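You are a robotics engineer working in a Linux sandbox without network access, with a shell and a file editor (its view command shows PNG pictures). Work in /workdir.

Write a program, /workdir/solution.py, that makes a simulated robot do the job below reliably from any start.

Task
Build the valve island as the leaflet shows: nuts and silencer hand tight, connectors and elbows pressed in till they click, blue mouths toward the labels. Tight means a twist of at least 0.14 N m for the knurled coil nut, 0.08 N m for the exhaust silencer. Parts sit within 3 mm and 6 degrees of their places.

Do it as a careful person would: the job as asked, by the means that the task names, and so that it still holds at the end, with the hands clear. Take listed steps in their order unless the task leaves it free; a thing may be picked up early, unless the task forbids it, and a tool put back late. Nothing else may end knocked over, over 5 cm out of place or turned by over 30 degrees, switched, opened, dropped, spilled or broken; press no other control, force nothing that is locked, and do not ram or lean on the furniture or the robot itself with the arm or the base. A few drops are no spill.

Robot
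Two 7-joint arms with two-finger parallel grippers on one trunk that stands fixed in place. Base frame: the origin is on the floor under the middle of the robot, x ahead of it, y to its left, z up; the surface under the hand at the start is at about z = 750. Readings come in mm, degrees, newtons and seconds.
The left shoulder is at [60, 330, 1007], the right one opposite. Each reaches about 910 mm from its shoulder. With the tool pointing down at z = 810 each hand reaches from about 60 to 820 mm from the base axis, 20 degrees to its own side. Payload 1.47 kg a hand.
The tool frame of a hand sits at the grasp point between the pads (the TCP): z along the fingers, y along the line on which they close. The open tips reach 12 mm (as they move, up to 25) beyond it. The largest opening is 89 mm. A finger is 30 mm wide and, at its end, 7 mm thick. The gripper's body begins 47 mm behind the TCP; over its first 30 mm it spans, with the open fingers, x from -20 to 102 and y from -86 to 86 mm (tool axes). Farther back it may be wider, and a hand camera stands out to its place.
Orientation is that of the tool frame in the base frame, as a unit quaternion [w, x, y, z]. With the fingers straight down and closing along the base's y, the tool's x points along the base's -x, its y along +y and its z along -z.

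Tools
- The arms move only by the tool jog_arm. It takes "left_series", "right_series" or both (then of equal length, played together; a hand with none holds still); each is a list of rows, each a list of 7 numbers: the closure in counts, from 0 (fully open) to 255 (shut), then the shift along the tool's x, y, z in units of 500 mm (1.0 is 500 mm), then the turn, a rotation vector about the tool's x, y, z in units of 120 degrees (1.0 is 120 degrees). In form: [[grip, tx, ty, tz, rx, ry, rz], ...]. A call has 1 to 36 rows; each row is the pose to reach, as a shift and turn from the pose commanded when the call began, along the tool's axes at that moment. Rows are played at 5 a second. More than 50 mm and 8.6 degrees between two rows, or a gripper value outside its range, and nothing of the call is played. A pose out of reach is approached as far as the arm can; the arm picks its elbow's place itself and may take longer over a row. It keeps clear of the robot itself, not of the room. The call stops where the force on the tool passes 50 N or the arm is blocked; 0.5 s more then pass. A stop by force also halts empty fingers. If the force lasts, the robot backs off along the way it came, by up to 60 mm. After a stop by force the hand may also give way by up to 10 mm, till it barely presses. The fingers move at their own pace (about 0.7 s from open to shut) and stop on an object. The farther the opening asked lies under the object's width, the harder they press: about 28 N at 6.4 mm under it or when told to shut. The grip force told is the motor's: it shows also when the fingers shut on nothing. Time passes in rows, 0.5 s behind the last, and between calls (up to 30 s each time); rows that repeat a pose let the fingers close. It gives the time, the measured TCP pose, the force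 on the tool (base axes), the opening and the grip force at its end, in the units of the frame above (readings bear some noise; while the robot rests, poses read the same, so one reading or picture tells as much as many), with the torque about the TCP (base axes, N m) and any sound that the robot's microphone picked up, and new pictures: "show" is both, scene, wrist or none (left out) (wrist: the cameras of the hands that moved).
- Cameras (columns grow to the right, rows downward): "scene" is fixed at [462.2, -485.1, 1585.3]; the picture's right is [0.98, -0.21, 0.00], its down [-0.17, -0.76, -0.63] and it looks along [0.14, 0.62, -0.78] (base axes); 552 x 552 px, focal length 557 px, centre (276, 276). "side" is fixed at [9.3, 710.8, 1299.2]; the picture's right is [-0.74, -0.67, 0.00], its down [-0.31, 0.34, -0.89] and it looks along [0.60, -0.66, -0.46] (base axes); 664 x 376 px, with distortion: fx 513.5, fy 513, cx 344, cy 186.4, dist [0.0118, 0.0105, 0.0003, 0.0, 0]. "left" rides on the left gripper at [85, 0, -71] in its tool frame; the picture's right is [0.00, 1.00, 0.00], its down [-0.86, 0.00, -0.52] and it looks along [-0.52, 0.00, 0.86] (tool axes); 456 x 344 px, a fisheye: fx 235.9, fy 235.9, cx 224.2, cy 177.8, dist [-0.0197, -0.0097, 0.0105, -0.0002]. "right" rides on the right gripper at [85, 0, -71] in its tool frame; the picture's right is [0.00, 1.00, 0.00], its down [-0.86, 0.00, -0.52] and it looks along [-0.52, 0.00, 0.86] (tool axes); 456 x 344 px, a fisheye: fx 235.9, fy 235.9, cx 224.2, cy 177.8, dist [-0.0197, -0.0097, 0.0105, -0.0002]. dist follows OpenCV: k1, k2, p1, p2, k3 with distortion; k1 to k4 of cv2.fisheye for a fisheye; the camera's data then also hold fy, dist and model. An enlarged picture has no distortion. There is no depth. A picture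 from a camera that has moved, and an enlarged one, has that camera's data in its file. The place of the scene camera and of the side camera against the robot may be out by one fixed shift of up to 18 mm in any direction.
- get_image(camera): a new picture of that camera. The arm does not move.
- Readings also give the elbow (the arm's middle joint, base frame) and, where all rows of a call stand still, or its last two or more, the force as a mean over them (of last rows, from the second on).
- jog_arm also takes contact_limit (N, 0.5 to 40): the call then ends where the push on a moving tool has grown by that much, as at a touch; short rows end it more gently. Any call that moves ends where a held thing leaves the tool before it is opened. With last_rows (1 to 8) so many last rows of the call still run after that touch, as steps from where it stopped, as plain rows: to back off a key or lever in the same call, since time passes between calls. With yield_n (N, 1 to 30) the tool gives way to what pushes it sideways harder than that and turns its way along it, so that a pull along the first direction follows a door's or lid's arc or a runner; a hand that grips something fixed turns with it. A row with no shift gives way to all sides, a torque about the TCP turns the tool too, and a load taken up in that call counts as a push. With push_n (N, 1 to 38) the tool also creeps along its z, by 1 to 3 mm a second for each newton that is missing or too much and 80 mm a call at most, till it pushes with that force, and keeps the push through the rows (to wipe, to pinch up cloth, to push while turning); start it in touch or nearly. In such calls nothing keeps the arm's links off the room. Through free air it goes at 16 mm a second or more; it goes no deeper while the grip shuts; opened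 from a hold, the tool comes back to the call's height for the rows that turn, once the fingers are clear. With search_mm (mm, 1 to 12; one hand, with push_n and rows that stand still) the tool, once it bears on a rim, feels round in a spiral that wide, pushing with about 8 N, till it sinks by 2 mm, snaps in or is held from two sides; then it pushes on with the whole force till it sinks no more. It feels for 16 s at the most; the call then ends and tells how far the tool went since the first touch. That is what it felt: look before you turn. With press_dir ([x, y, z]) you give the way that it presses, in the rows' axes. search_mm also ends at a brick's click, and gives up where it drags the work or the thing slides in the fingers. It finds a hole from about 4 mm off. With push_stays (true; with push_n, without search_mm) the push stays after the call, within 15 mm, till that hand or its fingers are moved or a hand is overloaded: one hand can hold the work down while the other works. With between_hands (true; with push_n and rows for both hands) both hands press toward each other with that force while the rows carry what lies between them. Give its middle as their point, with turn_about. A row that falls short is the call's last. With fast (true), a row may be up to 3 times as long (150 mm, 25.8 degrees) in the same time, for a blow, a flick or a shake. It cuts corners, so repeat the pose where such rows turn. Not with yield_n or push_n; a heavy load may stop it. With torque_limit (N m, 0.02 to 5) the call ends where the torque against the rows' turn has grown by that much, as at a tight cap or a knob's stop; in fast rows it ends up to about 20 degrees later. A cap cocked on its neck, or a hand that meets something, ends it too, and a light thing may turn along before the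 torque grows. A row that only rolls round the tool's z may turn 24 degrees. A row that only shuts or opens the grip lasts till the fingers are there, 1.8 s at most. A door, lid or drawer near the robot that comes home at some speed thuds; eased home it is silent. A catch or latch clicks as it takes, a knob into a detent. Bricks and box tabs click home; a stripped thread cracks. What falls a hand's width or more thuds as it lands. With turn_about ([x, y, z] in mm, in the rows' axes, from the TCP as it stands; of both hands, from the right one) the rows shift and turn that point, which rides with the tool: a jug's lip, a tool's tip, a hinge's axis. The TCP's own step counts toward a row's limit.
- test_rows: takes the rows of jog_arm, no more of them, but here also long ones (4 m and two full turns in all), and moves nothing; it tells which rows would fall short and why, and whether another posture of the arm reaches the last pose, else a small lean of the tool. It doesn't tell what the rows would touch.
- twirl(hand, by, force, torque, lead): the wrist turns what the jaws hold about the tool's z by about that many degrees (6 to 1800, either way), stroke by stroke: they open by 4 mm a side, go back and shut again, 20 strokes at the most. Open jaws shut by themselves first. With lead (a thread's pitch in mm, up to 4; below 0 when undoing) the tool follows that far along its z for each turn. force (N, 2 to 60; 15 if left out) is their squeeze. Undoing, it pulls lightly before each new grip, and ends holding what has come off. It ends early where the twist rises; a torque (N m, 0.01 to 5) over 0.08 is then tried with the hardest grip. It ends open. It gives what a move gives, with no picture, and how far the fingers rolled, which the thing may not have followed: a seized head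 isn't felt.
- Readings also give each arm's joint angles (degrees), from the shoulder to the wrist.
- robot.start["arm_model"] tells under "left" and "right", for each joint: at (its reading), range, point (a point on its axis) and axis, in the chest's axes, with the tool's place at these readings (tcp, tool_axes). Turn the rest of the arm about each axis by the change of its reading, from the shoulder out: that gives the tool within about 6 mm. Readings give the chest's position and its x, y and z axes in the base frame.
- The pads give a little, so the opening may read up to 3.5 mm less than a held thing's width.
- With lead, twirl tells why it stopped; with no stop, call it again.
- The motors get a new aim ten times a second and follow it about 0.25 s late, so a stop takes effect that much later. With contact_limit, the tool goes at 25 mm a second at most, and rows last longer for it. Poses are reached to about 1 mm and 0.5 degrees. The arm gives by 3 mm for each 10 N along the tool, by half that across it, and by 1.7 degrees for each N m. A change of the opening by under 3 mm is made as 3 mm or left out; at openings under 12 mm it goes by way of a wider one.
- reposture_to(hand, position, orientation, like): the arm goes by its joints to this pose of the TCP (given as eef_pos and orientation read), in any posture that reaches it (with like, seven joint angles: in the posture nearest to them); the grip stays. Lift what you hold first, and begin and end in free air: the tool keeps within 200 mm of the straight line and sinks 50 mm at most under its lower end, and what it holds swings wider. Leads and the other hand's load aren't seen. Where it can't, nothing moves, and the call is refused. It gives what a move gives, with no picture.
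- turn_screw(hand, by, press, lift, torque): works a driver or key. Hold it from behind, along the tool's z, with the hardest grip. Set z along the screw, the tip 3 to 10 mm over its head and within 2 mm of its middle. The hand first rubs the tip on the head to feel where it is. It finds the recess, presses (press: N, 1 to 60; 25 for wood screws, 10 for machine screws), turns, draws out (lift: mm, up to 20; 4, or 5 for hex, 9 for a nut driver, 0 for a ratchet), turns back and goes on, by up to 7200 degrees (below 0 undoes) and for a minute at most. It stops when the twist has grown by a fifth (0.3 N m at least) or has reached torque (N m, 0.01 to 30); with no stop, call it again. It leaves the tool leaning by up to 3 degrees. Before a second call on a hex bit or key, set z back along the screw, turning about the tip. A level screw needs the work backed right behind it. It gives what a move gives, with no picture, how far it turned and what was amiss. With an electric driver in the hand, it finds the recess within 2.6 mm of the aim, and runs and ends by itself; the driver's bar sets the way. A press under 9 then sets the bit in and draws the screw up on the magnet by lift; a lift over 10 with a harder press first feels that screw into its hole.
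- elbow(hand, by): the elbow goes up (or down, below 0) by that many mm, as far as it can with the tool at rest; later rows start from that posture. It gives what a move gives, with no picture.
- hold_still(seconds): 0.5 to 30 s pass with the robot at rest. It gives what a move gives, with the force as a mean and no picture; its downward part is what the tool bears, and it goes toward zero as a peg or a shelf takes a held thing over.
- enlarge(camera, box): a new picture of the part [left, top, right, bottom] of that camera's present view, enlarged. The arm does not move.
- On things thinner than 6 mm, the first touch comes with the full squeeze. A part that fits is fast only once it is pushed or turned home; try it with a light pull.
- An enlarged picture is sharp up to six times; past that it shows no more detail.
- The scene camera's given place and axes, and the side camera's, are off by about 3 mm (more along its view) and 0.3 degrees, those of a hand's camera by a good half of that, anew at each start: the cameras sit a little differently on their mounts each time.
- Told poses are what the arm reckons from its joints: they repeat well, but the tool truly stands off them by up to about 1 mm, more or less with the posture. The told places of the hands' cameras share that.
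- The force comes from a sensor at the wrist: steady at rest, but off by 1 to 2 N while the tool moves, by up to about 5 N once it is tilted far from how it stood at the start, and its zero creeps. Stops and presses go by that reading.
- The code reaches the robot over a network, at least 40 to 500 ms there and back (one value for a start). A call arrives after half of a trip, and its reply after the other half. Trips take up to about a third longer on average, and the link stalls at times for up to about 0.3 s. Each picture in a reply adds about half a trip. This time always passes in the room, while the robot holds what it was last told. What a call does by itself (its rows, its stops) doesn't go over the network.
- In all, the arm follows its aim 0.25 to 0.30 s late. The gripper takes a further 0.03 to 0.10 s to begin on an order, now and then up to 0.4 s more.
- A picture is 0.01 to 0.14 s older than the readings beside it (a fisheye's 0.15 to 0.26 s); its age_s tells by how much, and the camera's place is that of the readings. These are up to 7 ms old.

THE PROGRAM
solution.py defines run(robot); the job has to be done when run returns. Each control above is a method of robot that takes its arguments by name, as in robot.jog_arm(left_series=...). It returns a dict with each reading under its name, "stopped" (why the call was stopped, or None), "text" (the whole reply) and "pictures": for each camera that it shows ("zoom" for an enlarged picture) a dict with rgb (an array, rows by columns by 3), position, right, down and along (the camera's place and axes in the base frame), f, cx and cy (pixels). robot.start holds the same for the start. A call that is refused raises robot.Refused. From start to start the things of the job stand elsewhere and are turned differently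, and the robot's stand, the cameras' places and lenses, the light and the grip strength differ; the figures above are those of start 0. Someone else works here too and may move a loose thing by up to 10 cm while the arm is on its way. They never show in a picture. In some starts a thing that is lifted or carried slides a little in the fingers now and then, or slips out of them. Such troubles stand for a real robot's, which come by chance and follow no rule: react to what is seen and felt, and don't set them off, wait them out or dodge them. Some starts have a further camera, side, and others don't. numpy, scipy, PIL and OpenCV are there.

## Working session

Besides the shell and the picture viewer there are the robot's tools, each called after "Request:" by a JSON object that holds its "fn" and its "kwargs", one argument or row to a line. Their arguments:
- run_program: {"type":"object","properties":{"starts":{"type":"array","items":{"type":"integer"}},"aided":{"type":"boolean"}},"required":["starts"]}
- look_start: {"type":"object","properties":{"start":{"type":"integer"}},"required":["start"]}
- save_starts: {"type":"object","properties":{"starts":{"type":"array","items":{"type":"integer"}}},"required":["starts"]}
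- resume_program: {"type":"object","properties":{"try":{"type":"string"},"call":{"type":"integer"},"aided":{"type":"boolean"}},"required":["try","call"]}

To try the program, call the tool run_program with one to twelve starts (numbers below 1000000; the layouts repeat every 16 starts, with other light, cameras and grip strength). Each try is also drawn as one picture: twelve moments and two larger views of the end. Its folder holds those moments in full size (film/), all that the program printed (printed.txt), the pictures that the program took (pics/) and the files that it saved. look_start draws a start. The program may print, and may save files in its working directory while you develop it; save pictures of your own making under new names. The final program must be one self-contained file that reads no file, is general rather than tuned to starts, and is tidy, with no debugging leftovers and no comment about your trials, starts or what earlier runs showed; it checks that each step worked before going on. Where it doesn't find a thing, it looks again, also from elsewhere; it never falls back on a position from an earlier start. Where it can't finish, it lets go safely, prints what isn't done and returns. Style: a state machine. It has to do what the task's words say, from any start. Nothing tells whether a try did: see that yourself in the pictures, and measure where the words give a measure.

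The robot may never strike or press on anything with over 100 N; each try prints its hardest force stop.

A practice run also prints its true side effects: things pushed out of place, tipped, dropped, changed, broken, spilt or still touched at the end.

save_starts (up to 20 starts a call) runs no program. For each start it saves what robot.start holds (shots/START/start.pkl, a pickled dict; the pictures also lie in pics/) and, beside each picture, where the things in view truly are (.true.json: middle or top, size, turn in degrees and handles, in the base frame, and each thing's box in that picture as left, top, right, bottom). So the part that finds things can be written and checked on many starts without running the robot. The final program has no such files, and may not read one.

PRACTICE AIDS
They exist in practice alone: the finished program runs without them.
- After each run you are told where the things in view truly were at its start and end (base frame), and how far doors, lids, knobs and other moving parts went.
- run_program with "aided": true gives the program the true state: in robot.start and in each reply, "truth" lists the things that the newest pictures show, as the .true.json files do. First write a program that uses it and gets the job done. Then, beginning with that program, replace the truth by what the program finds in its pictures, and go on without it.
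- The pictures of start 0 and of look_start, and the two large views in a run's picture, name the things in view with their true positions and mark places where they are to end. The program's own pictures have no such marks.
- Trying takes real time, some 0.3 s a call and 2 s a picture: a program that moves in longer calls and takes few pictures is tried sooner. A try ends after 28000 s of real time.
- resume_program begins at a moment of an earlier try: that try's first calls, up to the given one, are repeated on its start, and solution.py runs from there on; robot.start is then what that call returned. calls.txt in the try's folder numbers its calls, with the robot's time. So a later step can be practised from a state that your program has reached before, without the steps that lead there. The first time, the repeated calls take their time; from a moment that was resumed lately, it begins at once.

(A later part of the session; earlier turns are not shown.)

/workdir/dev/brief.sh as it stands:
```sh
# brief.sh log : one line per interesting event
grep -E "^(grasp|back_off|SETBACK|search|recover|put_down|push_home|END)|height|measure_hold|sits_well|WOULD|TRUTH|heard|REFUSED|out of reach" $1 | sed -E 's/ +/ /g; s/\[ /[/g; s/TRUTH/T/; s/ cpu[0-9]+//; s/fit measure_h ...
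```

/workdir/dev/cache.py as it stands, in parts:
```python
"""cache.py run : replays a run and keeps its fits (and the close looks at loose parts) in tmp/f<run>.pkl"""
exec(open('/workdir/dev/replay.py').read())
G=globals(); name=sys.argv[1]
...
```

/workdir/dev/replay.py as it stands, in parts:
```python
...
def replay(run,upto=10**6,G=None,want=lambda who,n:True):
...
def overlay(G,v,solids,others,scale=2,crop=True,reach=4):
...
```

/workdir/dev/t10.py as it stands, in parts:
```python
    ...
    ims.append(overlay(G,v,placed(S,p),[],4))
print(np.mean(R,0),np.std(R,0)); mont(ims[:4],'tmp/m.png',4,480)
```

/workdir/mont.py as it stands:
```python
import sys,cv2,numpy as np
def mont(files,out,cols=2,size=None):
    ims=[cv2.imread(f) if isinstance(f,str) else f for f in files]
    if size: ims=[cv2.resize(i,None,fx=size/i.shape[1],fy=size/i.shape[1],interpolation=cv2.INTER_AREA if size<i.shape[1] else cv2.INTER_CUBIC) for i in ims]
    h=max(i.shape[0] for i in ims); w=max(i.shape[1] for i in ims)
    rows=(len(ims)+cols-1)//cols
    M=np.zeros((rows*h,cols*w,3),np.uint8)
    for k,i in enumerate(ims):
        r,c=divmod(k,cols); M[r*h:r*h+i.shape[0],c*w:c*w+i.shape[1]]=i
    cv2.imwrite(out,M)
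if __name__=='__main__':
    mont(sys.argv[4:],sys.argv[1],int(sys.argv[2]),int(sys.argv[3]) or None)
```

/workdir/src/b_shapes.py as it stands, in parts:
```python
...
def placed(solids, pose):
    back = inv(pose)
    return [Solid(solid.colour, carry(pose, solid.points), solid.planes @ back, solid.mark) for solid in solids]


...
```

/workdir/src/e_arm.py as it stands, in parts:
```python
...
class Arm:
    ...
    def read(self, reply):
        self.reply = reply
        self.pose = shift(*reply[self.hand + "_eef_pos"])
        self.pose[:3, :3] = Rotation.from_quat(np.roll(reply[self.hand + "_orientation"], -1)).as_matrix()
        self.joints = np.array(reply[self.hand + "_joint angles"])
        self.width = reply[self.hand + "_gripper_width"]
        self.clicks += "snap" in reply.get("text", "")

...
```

Request:
{"fn": "run_program", "kwargs": {
  "starts": [0,5,8,10],
  "aided": true
}}

```text
start 0: the program ran to its end; ended at 1619 s after 940 calls; force stops 0; side effects: none; picture: runs/031_start0/film.png
truly, at the start (base frame, mm): valve coil middle [671.0, 461.0, 765.0], turned 94.0 degrees; valve coil middle [722.0, 268.0, 765.0], turned -139.0 degrees; valve coil middle [426.0, 273.0, 765.0], turned 159.0 degrees; valve coil middle [732.0, 150.0, 765.0], turned 128.0 degrees; knurled coil nut middle [708.0, 362.0, 756.0], turned 56.0 degrees; knurled coil nut middle [506.0, 284.0, 756.0], turned 112.0 degrees; knurled coil nut middle [571.0, 400.0, 756.0], turned -64.0 degrees; knurled coil nut middle [775.0, 356.0, 756.0], turned -43.0 degrees; coil connector middle [459.0, 109.0, 761.0], turned -14.0 degrees; coil connector middle [808.0, -161.0, 761.0], turned -31.0 degrees; coil connector middle [588.0, -63.0, 761.0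], turned -158.0 degrees; coil connector middle [668.0, -83.0, 761.0], turned -165.0 degrees; air elbow middle [522.0, -215.0, 757.0], turned 4.0 degrees; air elbow middle [803.0, 131.0, 757.0], turned 22.0 degrees; air elbow middle [597.0, -198.0, 757.0], turned 107.0 degrees; air elbow middle [576.0, -127.0, 757.0], turned -45.0 degrees
truly, at the end (base frame, mm): valve coil middle [628.0, 77.0, 797.0], turned -90.0 degrees; valve coil middle [628.0, 166.0, 797.0], turned -90.0 degrees; valve coil middle [628.0, 121.0, 797.0], turned -90.0 degrees; valve coil middle [627.0, 212.0, 797.0], turned -90.0 degrees; knurled coil nut middle [612.0, 167.0, 818.0], turned 23.0 degrees; knurled coil nut middle [612.0, 212.0, 818.0], turned -65.0 degrees; knurled coil nut middle [612.0, 122.0, 818.0], turned -83.0 degrees; knurled coil nut middle [612.0, 77.0, 818.0], turned -64.0 degrees; coil connector middle [644.0, 121.0, 807.0], turned -90.0 degrees; coil connector middle [644.0, 77.0, 807.0], turned 90.0 degrees; coil connector middle [643.0, 212.0, 807.0], turned 91.0 degrees; coil connector middle [644.0, 166.0, 807.0], turned 90.0 degrees; air elbow middle [573.0, 77.0, 789.0], turned -90.0 degrees; air elbow middle [573.0, 212.0, 789.0], turned -90.0 degrees; air elbow middle [573.0, 122.0, 789.0], turned -90.0 degrees; air elbow middle [573.0, 167.0, 789.0], turned -90.0 degrees
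The valve island is built.

start 5: the program ran to its end; ended at 1294 s after 706 calls; force stops 0; side effects: none; picture: runs/031_start5/film.png
truly, at the start (base frame, mm): valve coil middle [389.0, 166.0, 765.0], turned 57.0 degrees; valve coil middle [659.0, 245.0, 765.0], turned 148.0 degrees; valve coil middle [494.0, 256.0, 765.0], turned -95.0 degrees; valve coil middle [676.0, -55.0, 765.0], turned 162.0 degrees; knurled coil nut middle [404.0, 68.0, 756.0], turned -51.0 degrees; knurled coil nut middle [513.0, -164.0, 756.0], turned -70.0 degrees; knurled coil nut middle [538.0, 331.0, 756.0], turned -106.0 degrees; knurled coil nut middle [367.0, 268.0, 756.0], turned 15.0 degrees; coil connector middle [475.0, -327.0, 761.0], turned 161.0 degrees; coil connector middle [560.0, -198.0, 761.0], turned -83.0 degrees; coil connector middle [422.0, -178.0, 761.0], turned -159.0 degrees; coil connector middle [696.0, -174.0, 761.0], turned -145.0 degrees; air elbow middle [655.0, -337.0, 757.0], turned 82.0 degrees; air elbow middle [387.0, -245.0, 757.0], turned -51.0 degrees; air elbow middle [670.0, 77.0, 757.0], turned 81.0 degrees; air elbow middle [472.0, -251.0, 757.0], turned 68.0 degrees
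truly, at the end (base frame, mm): valve coil middle [491.0, -23.0, 817.0], turned 90.0 degrees; valve coil middle [659.0, 245.0, 765.0], turned 148.0 degrees; valve coil middle [494.0, 256.0, 765.0], turned -95.0 degrees; valve coil middle [494.0, -64.0, 797.0], turned 90.0 degrees; knurled coil nut middle [404.0, 68.0, 756.0], turned -51.0 degrees; knurled coil nut middle [513.0, -164.0, 756.0], turned -70.0 degrees; knurled coil nut middle [538.0, 331.0, 756.0], turned -106.0 degrees; knurled coil nut middle [367.0, 268.0, 756.0], turned 15.0 degrees; coil connector middle [475.0, -327.0, 761.0], turned 161.0 degrees; coil connector middle [560.0, -198.0, 761.0], turned -83.0 degrees; coil connector middle [422.0, -178.0, 761.0], turned -159.0 degrees; coil connector middle [696.0, -174.0, 761.0], turned -145.0 degrees; air elbow middle [655.0, -337.0, 757.0], turned 82.0 degrees; air elbow middle [387.0, -245.0, 757.0], turned -51.0 degrees; air elbow middle [670.0, 77.0, 757.0], turned 81.0 degrees; air elbow middle [472.0, -251.0, 757.0], turned 68.0 degrees
back_off: the part doesn't go in
back_off: the part doesn't go in
back_off: the part doesn't go in
back_off: the part doesn't go in
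back_off: the part doesn't go in
back_off: the part doesn't go in
back_off: the part doesn't go in
back_off: the part doesn't go in
back_off: the part doesn't go in
back_off: the part doesn't go in
back_off: the part doesn't go in
Not fitted: coil, coil, coil, nut, nut, nut, nut, silencer, connector, connector, connector, connector, elbow, elbow, elbow, elbow

start 8: the program ran to its end; ended at 1714 s after 919 calls; force stops 0; side effects: none; picture: runs/031_start8/film.png
truly, at the start (base frame, mm): valve coil middle [353.0, -30.0, 765.0], turned -76.0 degrees; valve coil middle [494.0, 202.0, 765.0], turned 93.0 degrees; valve coil middle [664.0, 249.0, 765.0], turned -159.0 degrees; valve coil middle [399.0, 269.0, 765.0], turned 136.0 degrees; knurled coil nut middle [431.0, 85.0, 756.0], turned 18.0 degrees; knurled coil nut middle [373.0, -101.0, 756.0], turned 133.0 degrees; knurled coil nut middle [598.0, 94.0, 756.0], turned 126.0 degrees; knurled coil nut middle [367.0, 58.0, 756.0], turned -125.0 degrees; coil connector middle [528.0, -446.0, 761.0], turned -94.0 degrees; coil connector middle [350.0, -209.0, 761.0], turned 53.0 degrees; coil connector middle [673.0, -96.0, 761.0], turned 154.0 degrees; coil connector middle [768.0, -297.0, 761.0], turned 83.0 degrees; air elbow middle [677.0, -271.0, 757.0], turned -95.0 degrees; air elbow middle [666.0, -29.0, 757.0], turned -6.0 degrees; air elbow middle [531.0, -302.0, 757.0], turned 141.0 degrees; air elbow middle [308.0, -378.0, 757.0], turned -57.0 degrees
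truly, at the end (base frame, mm): valve coil middle [527.0, 12.0, 797.0], turned -90.0 degrees; valve coil middle [527.0, -33.0, 797.0], turned -90.0 degrees; valve coil middle [527.0, -78.0, 797.0], turned -90.0 degrees; valve coil middle [526.0, -123.0, 797.0], turned -90.0 degrees; knurled coil nut middle [512.0, -33.0, 818.0], turned 5.0 degrees; knurled coil nut middle [512.0, 12.0, 818.0], turned -175.0 degrees; knurled coil nut middle [512.0, -78.0, 818.0], turned 125.0 degrees; knurled coil nut middle [512.0, -123.0, 818.0], turned -86.0 degrees; coil connector middle [543.0, -33.0, 808.0], turned 90.0 degrees; coil connector middle [543.0, 12.0, 808.0], turned 90.0 degrees; coil connector middle [543.0, -78.0, 808.0], turned -90.0 degrees; coil connector middle [542.0, -123.0, 808.0], turned -91.0 degrees; air elbow middle [472.0, -78.0, 789.0], turned -90.0 degrees; air elbow middle [472.0, -123.0, 789.0], turned -90.0 degrees; air elbow middle [472.0, 12.0, 789.0], turned -90.0 degrees; air elbow middle [472.0, -33.0, 789.0], turned -90.0 degrees
The valve island is built.

start 10: the program ran to its end; ended at 2061 s after 1172 calls; force stops 0; side effects: none; picture: runs/031_start10/film.png
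truly, at the start (base frame, mm): valve coil middle [369.0, 92.0, 765.0], turned -103.0 degrees; valve coil middle [608.0, 240.0, 765.0], turned 74.0 degrees; valve coil middle [392.0, -21.0, 765.0], turned 170.0 degrees; valve coil middle [300.0, 156.0, 765.0], turned 65.0 degrees; knurled coil nut middle [435.0, 64.0, 756.0], turned -63.0 degrees; knurled coil nut middle [455.0, -44.0, 756.0], turned 32.0 degrees; knurled coil nut middle [652.0, 183.0, 756.0], turned -169.0 degrees; knurled coil nut middle [687.0, 112.0, 756.0], turned -25.0 degrees; coil connector middle [499.0, -189.0, 761.0], turned -135.0 degrees; coil connector middle [400.0, -173.0, 761.0], turned 118.0 degrees; coil connector middle [750.0, -63.0, 761.0], turned 86.0 degrees; coil connector middle [599.0, -343.0, 761.0], turned -96.0 degrees; air elbow middle [743.0, 44.0, 757.0], turned 170.0 degrees; air elbow middle [473.0, -269.0, 757.0], turned 84.0 degrees; air elbow middle [461.0, -124.0, 757.0], turned -149.0 degrees; air elbow middle [643.0, -184.0, 757.0], turned 164.0 degrees
truly, at the end (base frame, mm): valve coil middle [578.0, 61.0, 797.0], turned -90.0 degrees; valve coil middle [577.0, 16.0, 797.0], turned -90.0 degrees; valve coil middle [577.0, -73.0, 797.0], turned -90.0 degrees; valve coil middle [577.0, -29.0, 797.0], turned -91.0 degrees; knurled coil nut middle [562.0, 17.0, 818.0], turned -42.0 degrees; knurled coil nut middle [562.0, 62.0, 818.0], turned 79.0 degrees; knurled coil nut middle [562.0, -73.0, 818.0], turned 169.0 degrees; knurled coil nut middle [562.0, -28.0, 818.0], turned -44.0 degrees; coil connector middle [593.0, 16.0, 808.0], turned 90.0 degrees; coil connector middle [594.0, 61.0, 807.0], turned -90.0 degrees; coil connector middle [593.0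, -73.0, 807.0], turned -90.0 degrees; coil connector middle [593.0, -29.0, 807.0], turned 89.0 degrees; air elbow middle [523.0, 62.0, 789.0], turned -90.0 degrees; air elbow middle [523.0, 17.0, 789.0], turned -90.0 degrees; air elbow middle [461.0, -124.0, 757.0], turned -149.0 degrees; air elbow middle [643.0, -184.0, 757.0], turned 164.0 degrees
grasp: the part isn't held as it should be
Not fitted: elbow, elbow
```

```bash
cd /workdir; sh dev/brief.sh runs/031_start5/log.txt | cut -c1-170 | head -50; grep -n -A14 "^lower" runs/031_start5/log.txt | sed -n 16,60p | cut -c1-220
```

```text
grasp t138 right coil [676.2 -56.7 765. ] up[0. 0. 1.] -> seat [508. -65.1 781.8] pen0 T [676.0, -55.0, 765.0] yaw 162.0 tilt 0 z [750.0, 780.0] vs [676.2 -56.7 765. ]
 hold #84 0.66 moved [-1.1 -0.1 1.2] [-0. -0. -0.1]
 T [495.0, -65.0, 853.0] yaw 90.0 tilt 2 z [837.0, 869.0] vs [494.9 -65.1 852.5] goal [507.7 -64.9 781.8] 89.9
 height 0.5
 sits #90 0.79 moved [0.7 0.2 -0.4] [-0.2 -0.2 -0.2]
 T [494.0, -64.0, 797.0] yaw 90.0 tilt 0 z [782.0, 812.0] vs [492.7 -64.9 796.8]
grasp t184 right coil [388.8 166. 765. ] up[0. 0. 1.] -> seat [508. -19.9 781.9] pen0 T [389.0, 166.0, 765.0] yaw 57.0 tilt 0 z [750.0, 780.0] vs [388.8 166. 765. ]
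 hold #104 0.70 moved [-1.1 -0.3 0. ] [-0. 0. -0.2]
 T [494.0, -19.0, 855.0] yaw 90.0 tilt 0 z [839.0, 870.0] vs [493.9 -20. 854.6] goal [507.8 -19.8 782.1] 89.9
 height 39.2
back_off t209 
 hold #110 0.70 moved [0.1 0.2 0.2] [-0. 0. 0.3]
 T [493.0, -19.0, 854.0] yaw 90.0 tilt 0 z [839.0, 869.0] vs [492.8 -19.3 854.2] goal [507.8 -19.4 782.1] 90.0
 height 38.7
back_off t218 
 hold #115 0.72 moved [-0. 0.1 0.2] [0. 0. 0.1]
 T [492.0, -19.0, 855.0] yaw 90.0 tilt 1 z [839.0, 870.0] vs [492.2 -19.7 854.6] goal [507.7 -19.5 782.1] 90.0
 height 38.7
back_off t228 
 hold #120 0.71 moved [-0.1 -0.1 0.1] [0. 0. -0.1]
 T [494.0, -19.0, 855.0] yaw 90.0 tilt 0 z [840.0, 870.0] vs [494. -19.4 854.8] goal [507.7 -19.5 781.9] 90.0
 height 38.6
back_off t239 
 hold #126 0.71 moved [-0.1 -0. -0. ] [-0. -0. -0.]
 T [491.0, -19.0, 855.0] yaw 90.0 tilt 0 z [840.0, 870.0] vs [491.4 -19.1 855.1] goal [507.8 -19.8 782. ] 90.0
 height 38.6
back_off t250 
 hold #132 0.69 moved [0.2 -0.1 -0. ] [0. 0. -0.1]
 T [493.0, -18.0, 855.0] yaw 90.0 tilt 0 z [840.0, 870.0] vs [492.7 -18.2 854.4] goal [507.6 -19.6 782. ] 90.0
 height 39.2
back_off t262 
SETBACK back_off the part doesn't go in
recover t263 
put_down t263 
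 T [361.0, 160.0, 818.0] yaw 90.0 tilt 0 z [803.0, 833.0] vs [360.6 159.5 818.5] goal [375. 160. 753.] 90.0
 height -2.6
grasp t286 right coil [359.5 160.5 765. ] up[0. 0. 1.] -> seat [507.6 -19.6 782. ] pen0 T [360.0, 161.0, 765.0] yaw 90.0 tilt 0 z [750.0, 780.0] vs [359.5 160.5 765. ]
 hold #159 0.70 moved [-0.6 -0.2 0.1] [0. -0. -0.1]
 T [493.0, -19.0, 855.0] yaw 90.0 tilt 0 z [840.0, 870.0] vs [493.2 -19.4 855.1] goal [507.7 -19.6 782.1] 90.0
 height 38.7
back_off t309 
 hold #165 0.68 moved [0. -0.1 0.2] [0. -0. 0.]
 T [492.0, -18.0, 855.0] yaw 90.0 tilt 0 z [840.0, 870.0] vs [492.7 -19. 854.3] goal [507.9 -19.8 781.9] 90.0
 height 38.9
back_off t320 
 hold #171 0.83 moved [-0. 0.1 0. ] [0. -0. 0.1]
 T [493.0, -19.0, 855.0] yaw 90.0 tilt 2 z [839.0, 871.0] vs [492.9 -19.5 854.5] goal [507.8 -19.7 781.9] 90.0
 height 38.9
back_off t331 
 hold #177 0.79 moved [-0.2 0.1 -0. ] [-0. -0. 0.]
--
96:lower t201 cpu26  
97-    #105 jog r t205 [507.3 -19.2 860. ] F[0.3, -0.2, -0.7] M0.0 w22.1/28.2 J[31, 21, 4, 108, -2, 51, -144]  
98-    #106 jog r t206 [507.3 -19.3 860.1] F[0.3, 0.0, -0.7] M0.0 w22.1/28.2 J[31, 21, 4, 108, -2, 51, -144]  
99-    #107 jog r t209 [507.7 -19.2 856.5] F[0.0, -0.6, 0.7] M0.0 w22.1/27.5 J[31, 21, 4, 108, -2, 50, -144] {'contact_limit': 10.0} stopped in row 9 (right hand): CONTACT now lies on the row's line, as 
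100-    height 39.2
101-back_off t209 cpu26  
102-    #108 jog r t211 [507.4 -19.4 874.8] F[0.0, -0.1, -1.0] M-0.01 w22.1/27.8 J[31, 20, 4, 107, -2, 53, -144] {'contact_limit': 10.0} 
103-align t211 cpu26  
104-    fit measure_hold #110 support 0.70 moved [0.1 0.2 0.2] [-0.   0.   0.3]
105-    fit <genexpr> #110 support 0.81 moved [0.1 0.3 0.3] [-0.  -2.2  0.2]
106-    fit <genexpr> #110 support 0.53 moved [1.1 0.2 3.1] [-0.   4.2  0.3]
107-    fit <genexpr> #110 support 0.81 moved [-5.9  0.2  0.1] [ 0.  -2.2  0.2]
108-    fit <genexpr> #110 support 0.81 moved [0.1 0.3 0.3] [-0.  12.7  0.2]
109-    fit <genexpr> #110 support 0.81 moved [0.1 0.3 0.3] [  0.  -17.2   0.2]
110-    fit measure_seat #110 support 0.62 moved [-0.   0.4  0. ] [0. 0. 0.]
--
112:lower t212 cpu28  
113-    #111 jog r t216 [507.2 -19.5 860.6] F[-0.1, -0.4, -0.8] M0.0 w22.1/27.5 J[31, 21, 4, 108, -2, 51, -144]  
114-    #112 jog r t218 [507.3 -19.2 856.2] F[-0.2, -0.5, 0.6] M0.0 w22.1/28.1 J[31, 21, 5, 108, -2, 50, -144] {'contact_limit': 10.0} stopped in row 9 (right hand): CONTACT now lies on the row's line, as 
115-    height 38.7
116-back_off t218 cpu28  
117-    #113 jog r t220 [506.6 -19.5 875.4] F[0.1, -0.2, -0.8] M0.0 w22.1/28.1 J[30, 20, 5, 108, -2, 53, -144] {'contact_limit': 10.0} 
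118-align t220 cpu28  
119-    fit measure_hold #115 support 0.72 moved [-0.   0.1  0.2] [0.  0.  0.1]
120-    fit <genexpr> #115 support 0.82 moved [-0.   0.   0.4] [ 0.  -2.1  0. ]
121-    fit <genexpr> #115 support 0.52 moved [1.7 0.1 2.8] [-0.   3.7  0. ]
122-    fit <genexpr> #115 support 0.82 moved [-6.   0.   0.2] [-0.  -2.1  0. ]
123-    fit <genexpr> #115 support 0.82 moved [-0.   0.   0.4] [ 0.  12.9  0. ]
124-    fit <genexpr> #115 support 0.82 moved [-0.   0.1  0.4] [ -0.  -17.1   0. ]
125-    fit measure_seat #115 support 0.61 moved [-0.1 -0.1  0. ] [0. 0. 0.]
126-    TRUTH [492.0, -19.0, 855.0] yaw 90.0 tilt 1 z [839.0, 870.0] vs [492.2 -19.7 854.6] goal [507.7 -19.5 782.1] 90.0
127:lower t222 cpu29  
128-    #116 jog r t225 [508.3 -19.3 861. ] F[0.2, 0.1, -0.7] M0.01 w22.1/27.8 J[30, 21, 5, 107, -2, 52, -144]  
129-    #117 jog r t228 [508.8 -18.9 856.4] F[0.1, -0.1, 0.6] M0.0 w22.1/27.9 J[30, 22, 5, 108, -2, 51, -144] {'contact_limit': 10.0} stopped in row 10 (right hand): CONTACT now lies on the row's line, as
130-    height 38.7
131-back_off t228 cpu29  
132-    #118 jog r t230 [508.5 -19.2 875.8] F[0.0, -0.5, -0.7] M0.0 w22.1/27.8 J[30, 20, 5, 107, -2, 53, -144] {'contact_limit': 10.0} 
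133-align t230 cpu29  
134-    fit measure_hold #120 support 0.71 moved [-0.1 -0.1  0.1] [ 0.   0.  -0.1]
135-    fit <genexpr> #120 support 0.82 moved [-0.  -0.1  0.3] [ 0.  -2.2 -0.1]
136-    fit <genexpr> #120 support 0.54 moved [ 1.2 -0.1  2.8] [ 0.   4.2 -0.1]
137-    fit <genexpr> #120 support 0.82 moved [-6.  -0.1  0. ] [ 0.  -2.2 -0.1]
138-    fit <genexpr> #120 support 0.82 moved [-0.  -0.1  0.3] [ 0.  12.8 -0.1]
139-    fit <genexpr> #120 support 0.82 moved [-0.  -0.1  0.3] [  0.  -17.2  -0.1]
```

```bash
cd /workdir; grep -E "^(grasp|reach|search|SETBACK|recover|withdraw|END|back_off)" runs/031_start10/log.txt | sed -E 's/ +/ /g' | cut -c1-150 | tail -52
```

```text
grasp t590 cpu35 left nut [687.3 111.4 756.5] up[0. 0. 1.] -> seat [561.8 -29.2 811.6] pen0 TRUTH [687.0, 112.0, 756.0] yaw -25.0 tilt 0 z [750.0, 763
reach t699 cpu36 left nut [652.3 184. 756.5] up[0. 0. 1.] -> seat [562. -74.3 811.6] pen0 
grasp t705 cpu37 left nut [652.7 182.4 756.5] up[0. 0. 1.] -> seat [562. -74.3 811.6] pen0 TRUTH [652.0, 183.0, 756.0] yaw -169.0 tilt 0 z [750.0, 763
reach t815 cpu38 right silencer [ 626.1 -239. 758. ] up[1. 0. 0.] -> hole [ 680.3 -260. 764.8] pen0 
grasp t827 cpu39 right silencer [ 626.5 -238.9 758. ] up[1. 0. 0.] -> hole [ 680.3 -260. 764.8] pen0 
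reach t854 cpu39 right silencer [ 679.6 -260.1 784.2] up[0. 0. 1.] -> seat [ 555.5 -119.7 774.1] pen0 
grasp t861 cpu39 right silencer [ 680.4 -262. 784.2] up[0. 0. 1.] -> seat [ 555.5 -119.7 774.1] pen0 
reach t950 cpu41 right connector [ 500.9 -190.2 761. ] up[1. 0. 0.] -> table [420. -40. 750.] pen0 
reach t960 cpu42 right connector [ 497.6 -190.1 761. ] up[1. 0. 0.] -> table [ 546.8 -208.3 761. ] pen96 
grasp t966 cpu43 right connector [ 499.7 -189.8 761. ] up[1. 0. 0.] -> table [ 546.8 -208.3 761. ] pen96 TRUTH [499.0, -189.0, 761.0] yaw -135.0 tilt 
SETBACK grasp the part isn't held as it should be
recover t973 cpu43 
search t980 cpu43 
reach t1040 cpu53 right connector [ 399.2 -175.5 761. ] up[1. 0. 0.] -> table [ 400. -200. 750.] pen0 
grasp t1053 cpu54 right connector [ 398.9 -173.1 761. ] up[1. 0. 0.] -> table [ 400. -200. 750.] pen0 TRUTH [400.0, -173.0, 761.0] yaw 118.0 tilt 90 z
reach t1080 cpu54 left connector [ 400. -200. 763.5] up[0. 0. 1.] -> seat [590.6 60.9 793.6] pen0 
grasp t1088 cpu55 left connector [ 400.7 -199.9 763.5] up[0. 0. 1.] -> seat [590.6 60.9 793.6] pen0 TRUTH [401.0, -200.0, 763.0] yaw -60.0 tilt 0 z [7
reach t1121 cpu56 right connector [ 561. -257. 761.] up[1. 0. 0.] -> table [ 540. -300. 750.] pen0 
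grasp t1133 cpu57 right connector [ 563.1 -262. 761. ] up[1. 0. 0.] -> table [ 540. -300. 750.] pen0 TRUTH [564.0, -260.0, 761.0] yaw -126.0 tilt 90 z
reach t1160 cpu57 right connector [ 540. -300. 763.5] up[0. 0. 1.] -> seat [593. 16.6 793.8] pen0 
grasp t1168 cpu58 right connector [ 541.1 -300.3 763.5] up[0. 0. 1.] -> seat [593. 16.6 793.8] pen0 TRUTH [540.0, -299.0, 763.0] yaw 60.0 tilt 0 z [75
reach t1199 cpu59 right connector [ 598.7 -343.4 761. ] up[1. 0. 0.] -> table [ 560. -380. 750.] pen0 
grasp t1205 cpu60 right connector [ 598.2 -344.8 761. ] up[1. 0. 0.] -> table [ 560. -380. 750.] pen0 TRUTH [599.0, -343.0, 761.0] yaw -96.0 tilt 90 z
reach t1232 cpu60 right connector [ 560. -380. 763.5] up[0. 0. 1.] -> seat [594.1 -29.3 793.5] pen0 
grasp t1240 cpu60 right connector [ 561.3 -381.5 763.5] up[0. 0. 1.] -> seat [594.1 -29.3 793.5] pen0 TRUTH [560.0, -380.0, 763.0] yaw 60.0 tilt 0 z [
reach t1272 cpu62 right connector [751.5 -62.7 761. ] up[1. 0. 0.] -> table [506.8 188.3 761. ] pen96 
grasp t1278 cpu63 right connector [750. -64. 761.] up[1. 0. 0.] -> table [506.8 188.3 761. ] pen96 TRUTH [750.0, -63.0, 761.0] yaw 86.0 tilt 90 z [750
reach t1305 cpu63 left connector [500. 200. 761.] up[1. 0. 0.] -> table [440. 180. 750.] pen0 
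grasp t1314 cpu64 left connector [501.7 200.2 761. ] up[1. 0. 0.] -> table [440. 180. 750.] pen0 TRUTH [500.0, 201.0, 761.0] yaw 120.0 tilt 90 z [750.
reach t1340 cpu64 left connector [440. 180. 763.5] up[0. 0. 1.] -> seat [593.7 -74.3 793.4] pen0 
grasp t1349 cpu65 left connector [440.1 180.9 763.5] up[0. 0. 1.] -> seat [593.7 -74.3 793.4] pen0 TRUTH [440.0, 180.0, 763.0] yaw -90.0 tilt 0 z [750
reach t1384 cpu67 right elbow [741.9 44.8 757.1] up[1. 0. 0.] -> hole [ 679.3 -176.6 765.1] pen0 
grasp t1394 cpu68 right elbow [741.9 40.3 757.1] up[1. 0. 0.] -> hole [ 679.3 -176.6 765.1] pen0 TRUTH [743.0, 44.0, 757.0] yaw 170.0 tilt 90 z [750.0
reach t1420 cpu69 right elbow [ 687.2 -174.8 776. ] up[0. 0. 1.] -> seat [529.7 62.1 768.5] pen0 
grasp t1428 cpu69 right elbow [ 687.9 -174.4 776. ] up[0. 0. 1.] -> seat [529.7 62.1 768.5] pen0 TRUTH [687.0, -174.0, 776.0] yaw 106.0 tilt 0 z [756.
back_off t1453 cpu71 
back_off t1463 cpu73 
back_off t1473 cpu75 
reach t1494 cpu77 left elbow [247.3 40.1 764.5] up[0. 1. 0.] -> hole [ 679.8 -134.8 765.5] pen0 
reach t1518 cpu79 left elbow [ 473.6 -271. 757.1] up[1. 0. 0.] -> hole [ 679.8 -134.8 765.5] pen0 
grasp t1528 cpu79 left elbow [ 474.4 -269.7 757.1] up[1. 0. 0.] -> hole [ 679.8 -134.8 765.5] pen0 TRUTH [473.0, -269.0, 757.0] yaw 84.0 tilt 90 z [75
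reach t1555 cpu80 right elbow [ 688.7 -133.3 776. ] up[0. 0. 1.] -> seat [529.4 15.3 768.3] pen0 
grasp t1566 cpu81 right elbow [ 688.3 -134.1 776. ] up[0. 0. 1.] -> seat [529.4 15.3 768.3] pen0 TRUTH [688.0, -134.0, 776.0] yaw 93.0 tilt 0 z [756.0
search t1603 cpu86 
search t1669 cpu99 
search t1734 cpu111 
search t1797 cpu127 
search t1863 cpu137 
search t1926 cpu149 
search t1990 cpu162 
withdraw t2053 cpu170 
END t2061 cpu170 calls 1172 setbacks 0
```

```bash
cd /workdir; ls runs/031_start5/pics | sed -n 22,40p | tr '\n' ' '; sed -n 60,100p runs/031_start5/log.txt | grep -v genexpr | cut -c1-200; python3 - <<'E'
exec(open('/workdir/dev/replay.py').read())
G=globals(); F=replay('031_start5',116,G)
H=[f for f in F if f['who'] in('measure_hold','measure_seat') and f['n'] in(84,104)]
mont([overlay(G,f['views'][0],placed(f['solids'],f['out'][0]),f['others'],2,False) for f in H],'tmp/m.png',2,800)
E
```

```text
029_zoom.png 032_zoom.json 032_zoom.png 035_zoom.json 035_zoom.png 038_zoom.json 038_zoom.png 041_zoom.json 041_zoom.png 044_zoom.json 044_zoom.png 048_zoom.json 048_zoom.png 052_zoom.json 052_zoom.png 056_zoom.json 056_zoom.png 061_zoom.json 061_zoom.png     fit measure_seat #84 support 0.64 moved [-0.3  0.2  0. ] [0. 0. 0.]
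    TRUTH [495.0, -65.0, 853.0] yaw 90.0 tilt 2 z [837.0, 869.0] vs [494.9 -65.1 852.5] goal [507.7 -64.9 781.8] 89.9
lower t162 cpu24  
    #85 jog r t164 [507.9 -64.8 861.1] F[0.4, 0.3, -0.9] M0.0 w22.1/28.2 J[27, 19, 3, 110, 2, 55, -151]  
    #86 jog r t173 [508.8 -64.3 818.8] F[-0.7, -0.4, 3.1] M-0.01 w22.1/27.8 J[27, 23, 3, 111, 2, 49, -151] {'contact_limit': 10.0} 
    height 0.5
release t173 cpu24  
    #87 jog r t174 [508.8 -64.3 818.8] F[0.4, 0.2, -0.2] M0.0 w30.1/0.0 J[27, 23, 3, 111, 2, 49, -151]  
    #88 jog r t177 [508.6 -65.  866.9] F[0.1, 0.2, -0.3] M-0.01 w30.1/0.0 J[26, 19, 4, 109, 2, 56, -151]  
inspect t177 cpu24  
    fit measure_seat #90 support 0.60 moved [0.3 0.1 0.1] [0. 0. 0.]
    fit sits_well #90 support 0.79 moved [ 0.7  0.2 -0.4] [-0.2 -0.2 -0.2]
    TRUTH [494.0, -64.0, 797.0] yaw 90.0 tilt 0 z [782.0, 812.0] vs [492.7 -64.9 796.8]
choose t178 cpu24  
reach t178 cpu24 right coil [390.4 165.1 765. ] up[0. 0. 1.] -> seat [508.  -19.9 781.9] pen0 
    #91 jog r t180 [508.6 -64.9 866.7] F[0.0, 0.2, -0.3] M-0.01 w30.1/0.0 J[26, 19, 4, 109, 2, 56, -151]  
    #92 rep r t183 [403.  157.1 844.2] F[0.0, 0.2, 0.3] M0.0 w30.1/0.1 J[53, 31, 2, 95, -1, 54, -90]  
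grasp t184 cpu25 right coil [388.8 166.  765. ] up[0. 0. 1.] -> seat [508.  -19.9 781.9] pen0 TRUTH [389.0, 166.0, 765.0] yaw 57.0 tilt 0 z [750.0, 780.0] vs [388.8 166.  765. ]
    #95 jog r t187 [401.9 157.9 829.6] F[0.2, -0.5, -0.3] M0.0 w30.1/0.1 J[53, 32, 2, 96, -1, 52, -91]  
    #96 jog r t188 [400.8 157.4 829.6] F[0.4, -0.4, -0.1] M0.0 w30.1/0.0 J[53, 32, 2, 96, -1, 52, -91]  
    #97 jog r t191 [402.1 157.9 785.2] F[0.1, 0.0, 0.0] M0.0 w30.1/0.0 J[53, 37, 2, 97, -2, 46, -91] {'contact_limit': 5.0} 
    #98 jog r t193 [402.1 157.8 785.2] F[0.1, 0.0, -0.1] M0.0 w22.1/28.3 J[53, 37, 2, 97, -2, 46, -91]  
    #99 jog r t194 [401.5 158.4 803.6] F[0.1, -0.4, -0.8] M-0.01 w22.1/27.9 J[53, 35, 3, 96, -2, 49, -90] {'contact_limit': 12} 
carry t194 cpu25  
    #100 jog r t196 [401.  157.7 834.9] F[0.0, -0.4, -0.8] M0.0 w22.1/27.7 J[54, 32, 1, 95, -1, 52, -91]  
    #101 rep r t198 [508.  -20.1 885. ] F[0.2, 0.0, -0.9] M-0.01 w22.1/27.8 J[31, 19, 4, 106, -1, 54, -144]  
    #102 jog r t200 [508.4 -19.8 874.9] F[0.2, -0.2, -0.6] M0.0 w22.1/28.0 J[31, 20, 4, 107, -1, 53, -144]  
align t200 cpu25  
    fit measure_hold #104 support 0.70 moved [-1.1 -0.3  0. ] [-0.   0.  -0.2]
    fit measure_seat #104 support 0.61 moved [-0.2  0.   0.2] [ 0.  0. -0.]
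    TRUTH [494.0, -19.0, 855.0] yaw 90.0 tilt 0 z [839.0, 870.0] vs [493.9 -20.  854.6] goal [507.8 -19.8 782.1] 89.9
lower t201 cpu26  
    #105 jog r t205 [507.3 -19.2 860. ] F[0.3, -0.2, -0.7] M0.0 w22.1/28.2 J[31, 21, 4, 108, -2, 51, -144]  
    #106 jog r t206 [507.3 -19.3 860.1] F[0.3, 0.0, -0.7] M0.0 w22.1/28.2 J[31, 21, 4, 108, -2, 51, -144]  
    #107 jog r t209 [507.7 -19.2 856.5] F[0.0, -0.6, 0.7] M0.0 w22.1/27.5 J[31, 21, 4, 108, -2, 50, -144] {'contact_limit': 10.0} stopped in row 9 (right hand): CONTACT now lies on the row's line, as 
    height 39.2
```

View /workdir/tmp/m.png

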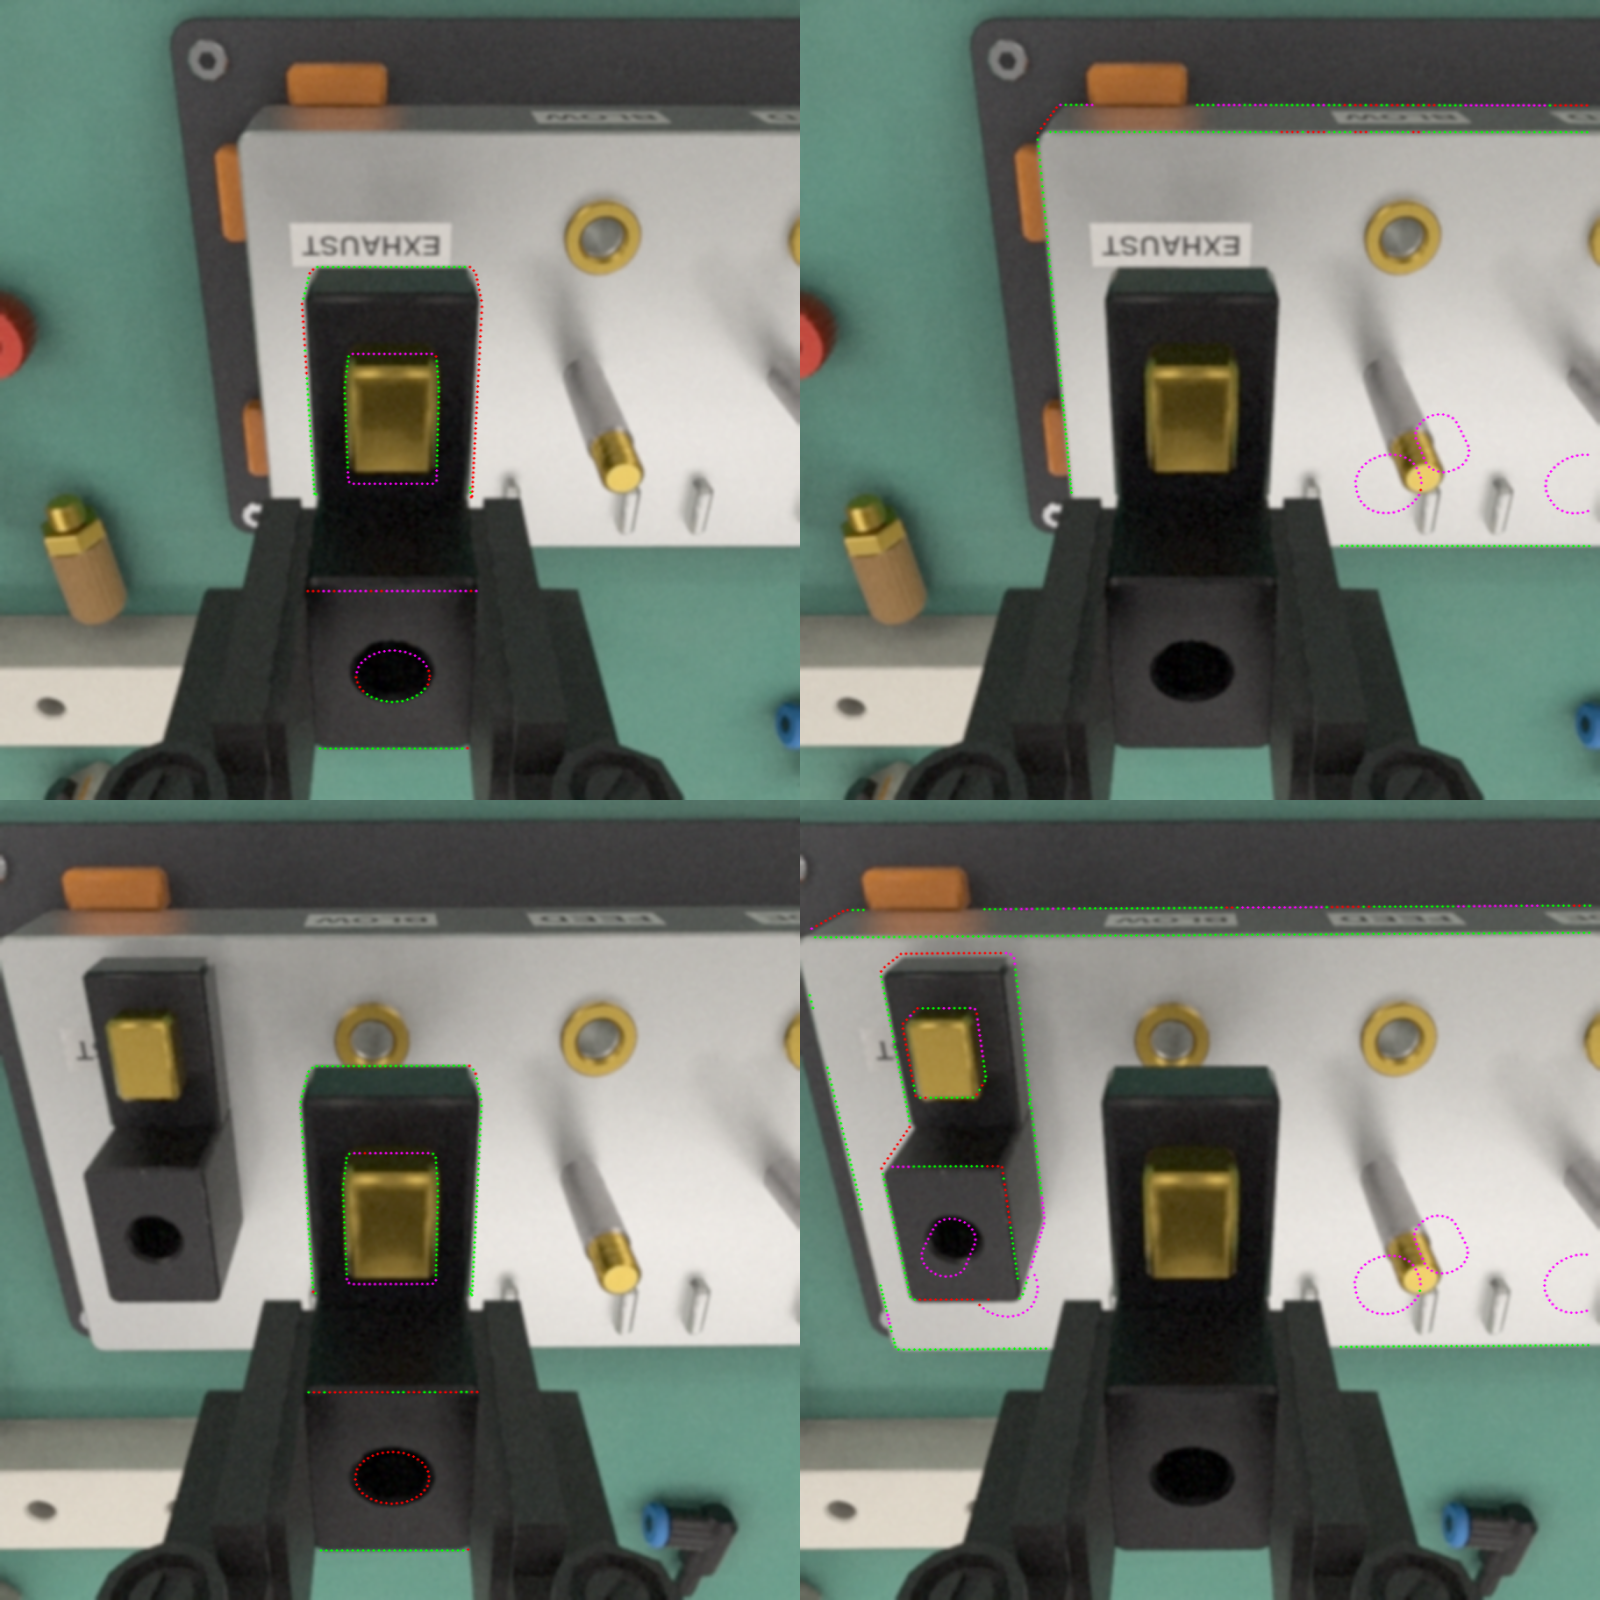

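```bash
cd /workdir; grep -A0 -E "^    \[.*\(" runs/031_start10/log.txt | sed -E 's/ +/ /g' | cut -c1-420 | tail -9;  sh dev/brief.sh runs/031_start10/log.txt | cut -c1-170 | sed -n '/^grasp t1394/,/^search/p'; (python3 dev/cache.py 031_start0 & python3 dev/cache.py 031_start8; wait)
```

```text
 [561. 60.4 781.3] [681.1 -91.4 770.6] [('elbow', [642, -185, 757]), ('elbow', [461, -125, 757]), ('elbow', [250, 42, 765])]
--
 [561. 60.4 781.3] [681.1 -91.4 770.6] [('elbow', [642, -185, 757]), ('elbow', [460, -126, 757])]
--
 [561. 60.4 781.3] [681.1 -91.4 770.6] [('elbow', [645, -184, 757]), ('elbow', [463, -124, 757])]
--
 [561. 60.4 781.3] [681.1 -91.4 770.6] [('elbow', [644, -184, 757]), ('elbow', [462, -126, 757]), ('elbow', [246, 9, 765])]
--
 [561. 60.4 781.3] [681.1 -91.4 770.6] [('elbow', [645, -184, 757]), ('elbow', [463, -124, 757])]
grasp t1394 right elbow [741.9 40.3 757.1] up[1. 0. 0.] -> hole [679.3 -176.6 765.1] pen0 T [743.0, 44.0, 757.0] yaw 170.0 tilt 90 z [750.0, 764.0] vs [741.9 40.3 757.1]
 hold #777 0.79 moved [-3.3 -0.1 0.7] [0. 0. 0.]
 T [686.0, -174.0, 808.0] yaw 105.0 tilt 0 z [788.0, 828.0] vs [686.4 -175. 808.8] goal [679.9 -176.8 765.5] 105.1
 height -0.4
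grasp t1428 right elbow [687.9 -174.4 776. ] up[0. 0. 1.] -> seat [529.7 62.1 768.5] pen0 T [687.0, -174.0, 776.0] yaw 106.0 tilt 0 z [756.0, 796.0] vs [687.9 -174.4 776.
 hold #798 0.96 moved [0.3 -0.6 0.4] [0. 0. 0.]
 T [523.0, 63.0, 824.0] yaw -91.0 tilt 1 z [804.0, 845.0] vs [521.3 61.9 824.2] goal [529.2 60.5 768.3] -89.9
 height 14.7
back_off t1453 
 hold #803 0.96 moved [0.1 0.1 0.1] [0. 0. 0.1]
 T [523.0, 62.0, 825.0] yaw -90.0 tilt 1 z [804.0, 845.0] vs [521.7 60.6 824.2] goal [529.4 60.4 768.4] -89.8
 height 14.4
back_off t1463 
 hold #809 0.96 moved [-0.2 -0. 0.1] [0. 0. -0.1]
 T [523.0, 61.0, 825.0] yaw -90.0 tilt 1 z [805.0, 845.0] vs [521.9 60. 824.5] goal [529.4 60.4 768.5] -89.9
 height 15.1
back_off t1473 
 hold #814 0.95 moved [0.1 -0.2 0.2] [0. 0. -0.]
 T [524.0, 61.0, 825.0] yaw -90.0 tilt 1 z [805.0, 845.0] vs [523. 59.9 824.7] goal [529.2 60.2 768.3] -89.8
 height 1.4
 #817 jog r t1488 [526.6 61.1 815.4] F[2.1, 0.9, 0.5] M-0.01 w14.0/27.2 {'contact_limit': 28.0} stopped in row 17 (right hand): CONTACT now lies on the row's line, as hea
 height -0.2
 sits #822 0.92 moved [0. 0.2 -0.1] [-0.2 0.1 0.3]
 T [523.0, 62.0, 789.0] yaw -90.0 tilt 0 z [769.0, 809.0] vs [521.7 60.2 788.3]
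grasp t1528 left elbow [474.4 -269.7 757.1] up[1. 0. 0.] -> hole [679.8 -134.8 765.5] pen0 T [473.0, -269.0, 757.0] yaw 84.0 tilt 90 z [750.0, 764.0] vs [474.4 -269.7 757
 hold #850 0.82 moved [-1. -0.6 -0.3] [-0. 0. 0.1]
 T [687.0, -135.0, 813.0] yaw 90.0 tilt 1 z [793.0, 834.0] vs [688. -134.5 811.6] goal [681.2 -133.4 763.6] 90.1
 height 0.6
grasp t1566 right elbow [688.3 -134.1 776. ] up[0. 0. 1.] -> seat [529.4 15.3 768.3] pen0 T [688.0, -134.0, 776.0] yaw 93.0 tilt 0 z [756.0, 796.0] vs [688.3 -134.1 776. 
 hold #871 0.95 moved [-0.5 -0.5 0.8] [-0. -0. -0.4]
 T [523.0, 15.0, 824.0] yaw -90.0 tilt 0 z [804.0, 844.0] vs [522.2 14.2 823.5] goal [528.9 15.5 768.2] -89.9
 height 1.2
 #875 jog r t1597 [526.2 16.4 816.7] F[1.3, 0.2, -0.5] M-0.03 w14.0/27.9 {'contact_limit': 28.0} stopped in row 17 (right hand): CONTACT now lies on the row's line, as he
 height 0.1
 sits #880 0.92 moved [0. 0.1 0.1] [-0.1 0. 0.3]
 T [523.0, 17.0, 789.0] yaw -90.0 tilt 0 z [769.0, 809.0] vs [521.4 15.4 788.2]
search t1603 
The valve island is built.
187
The valve island is built.
199
```

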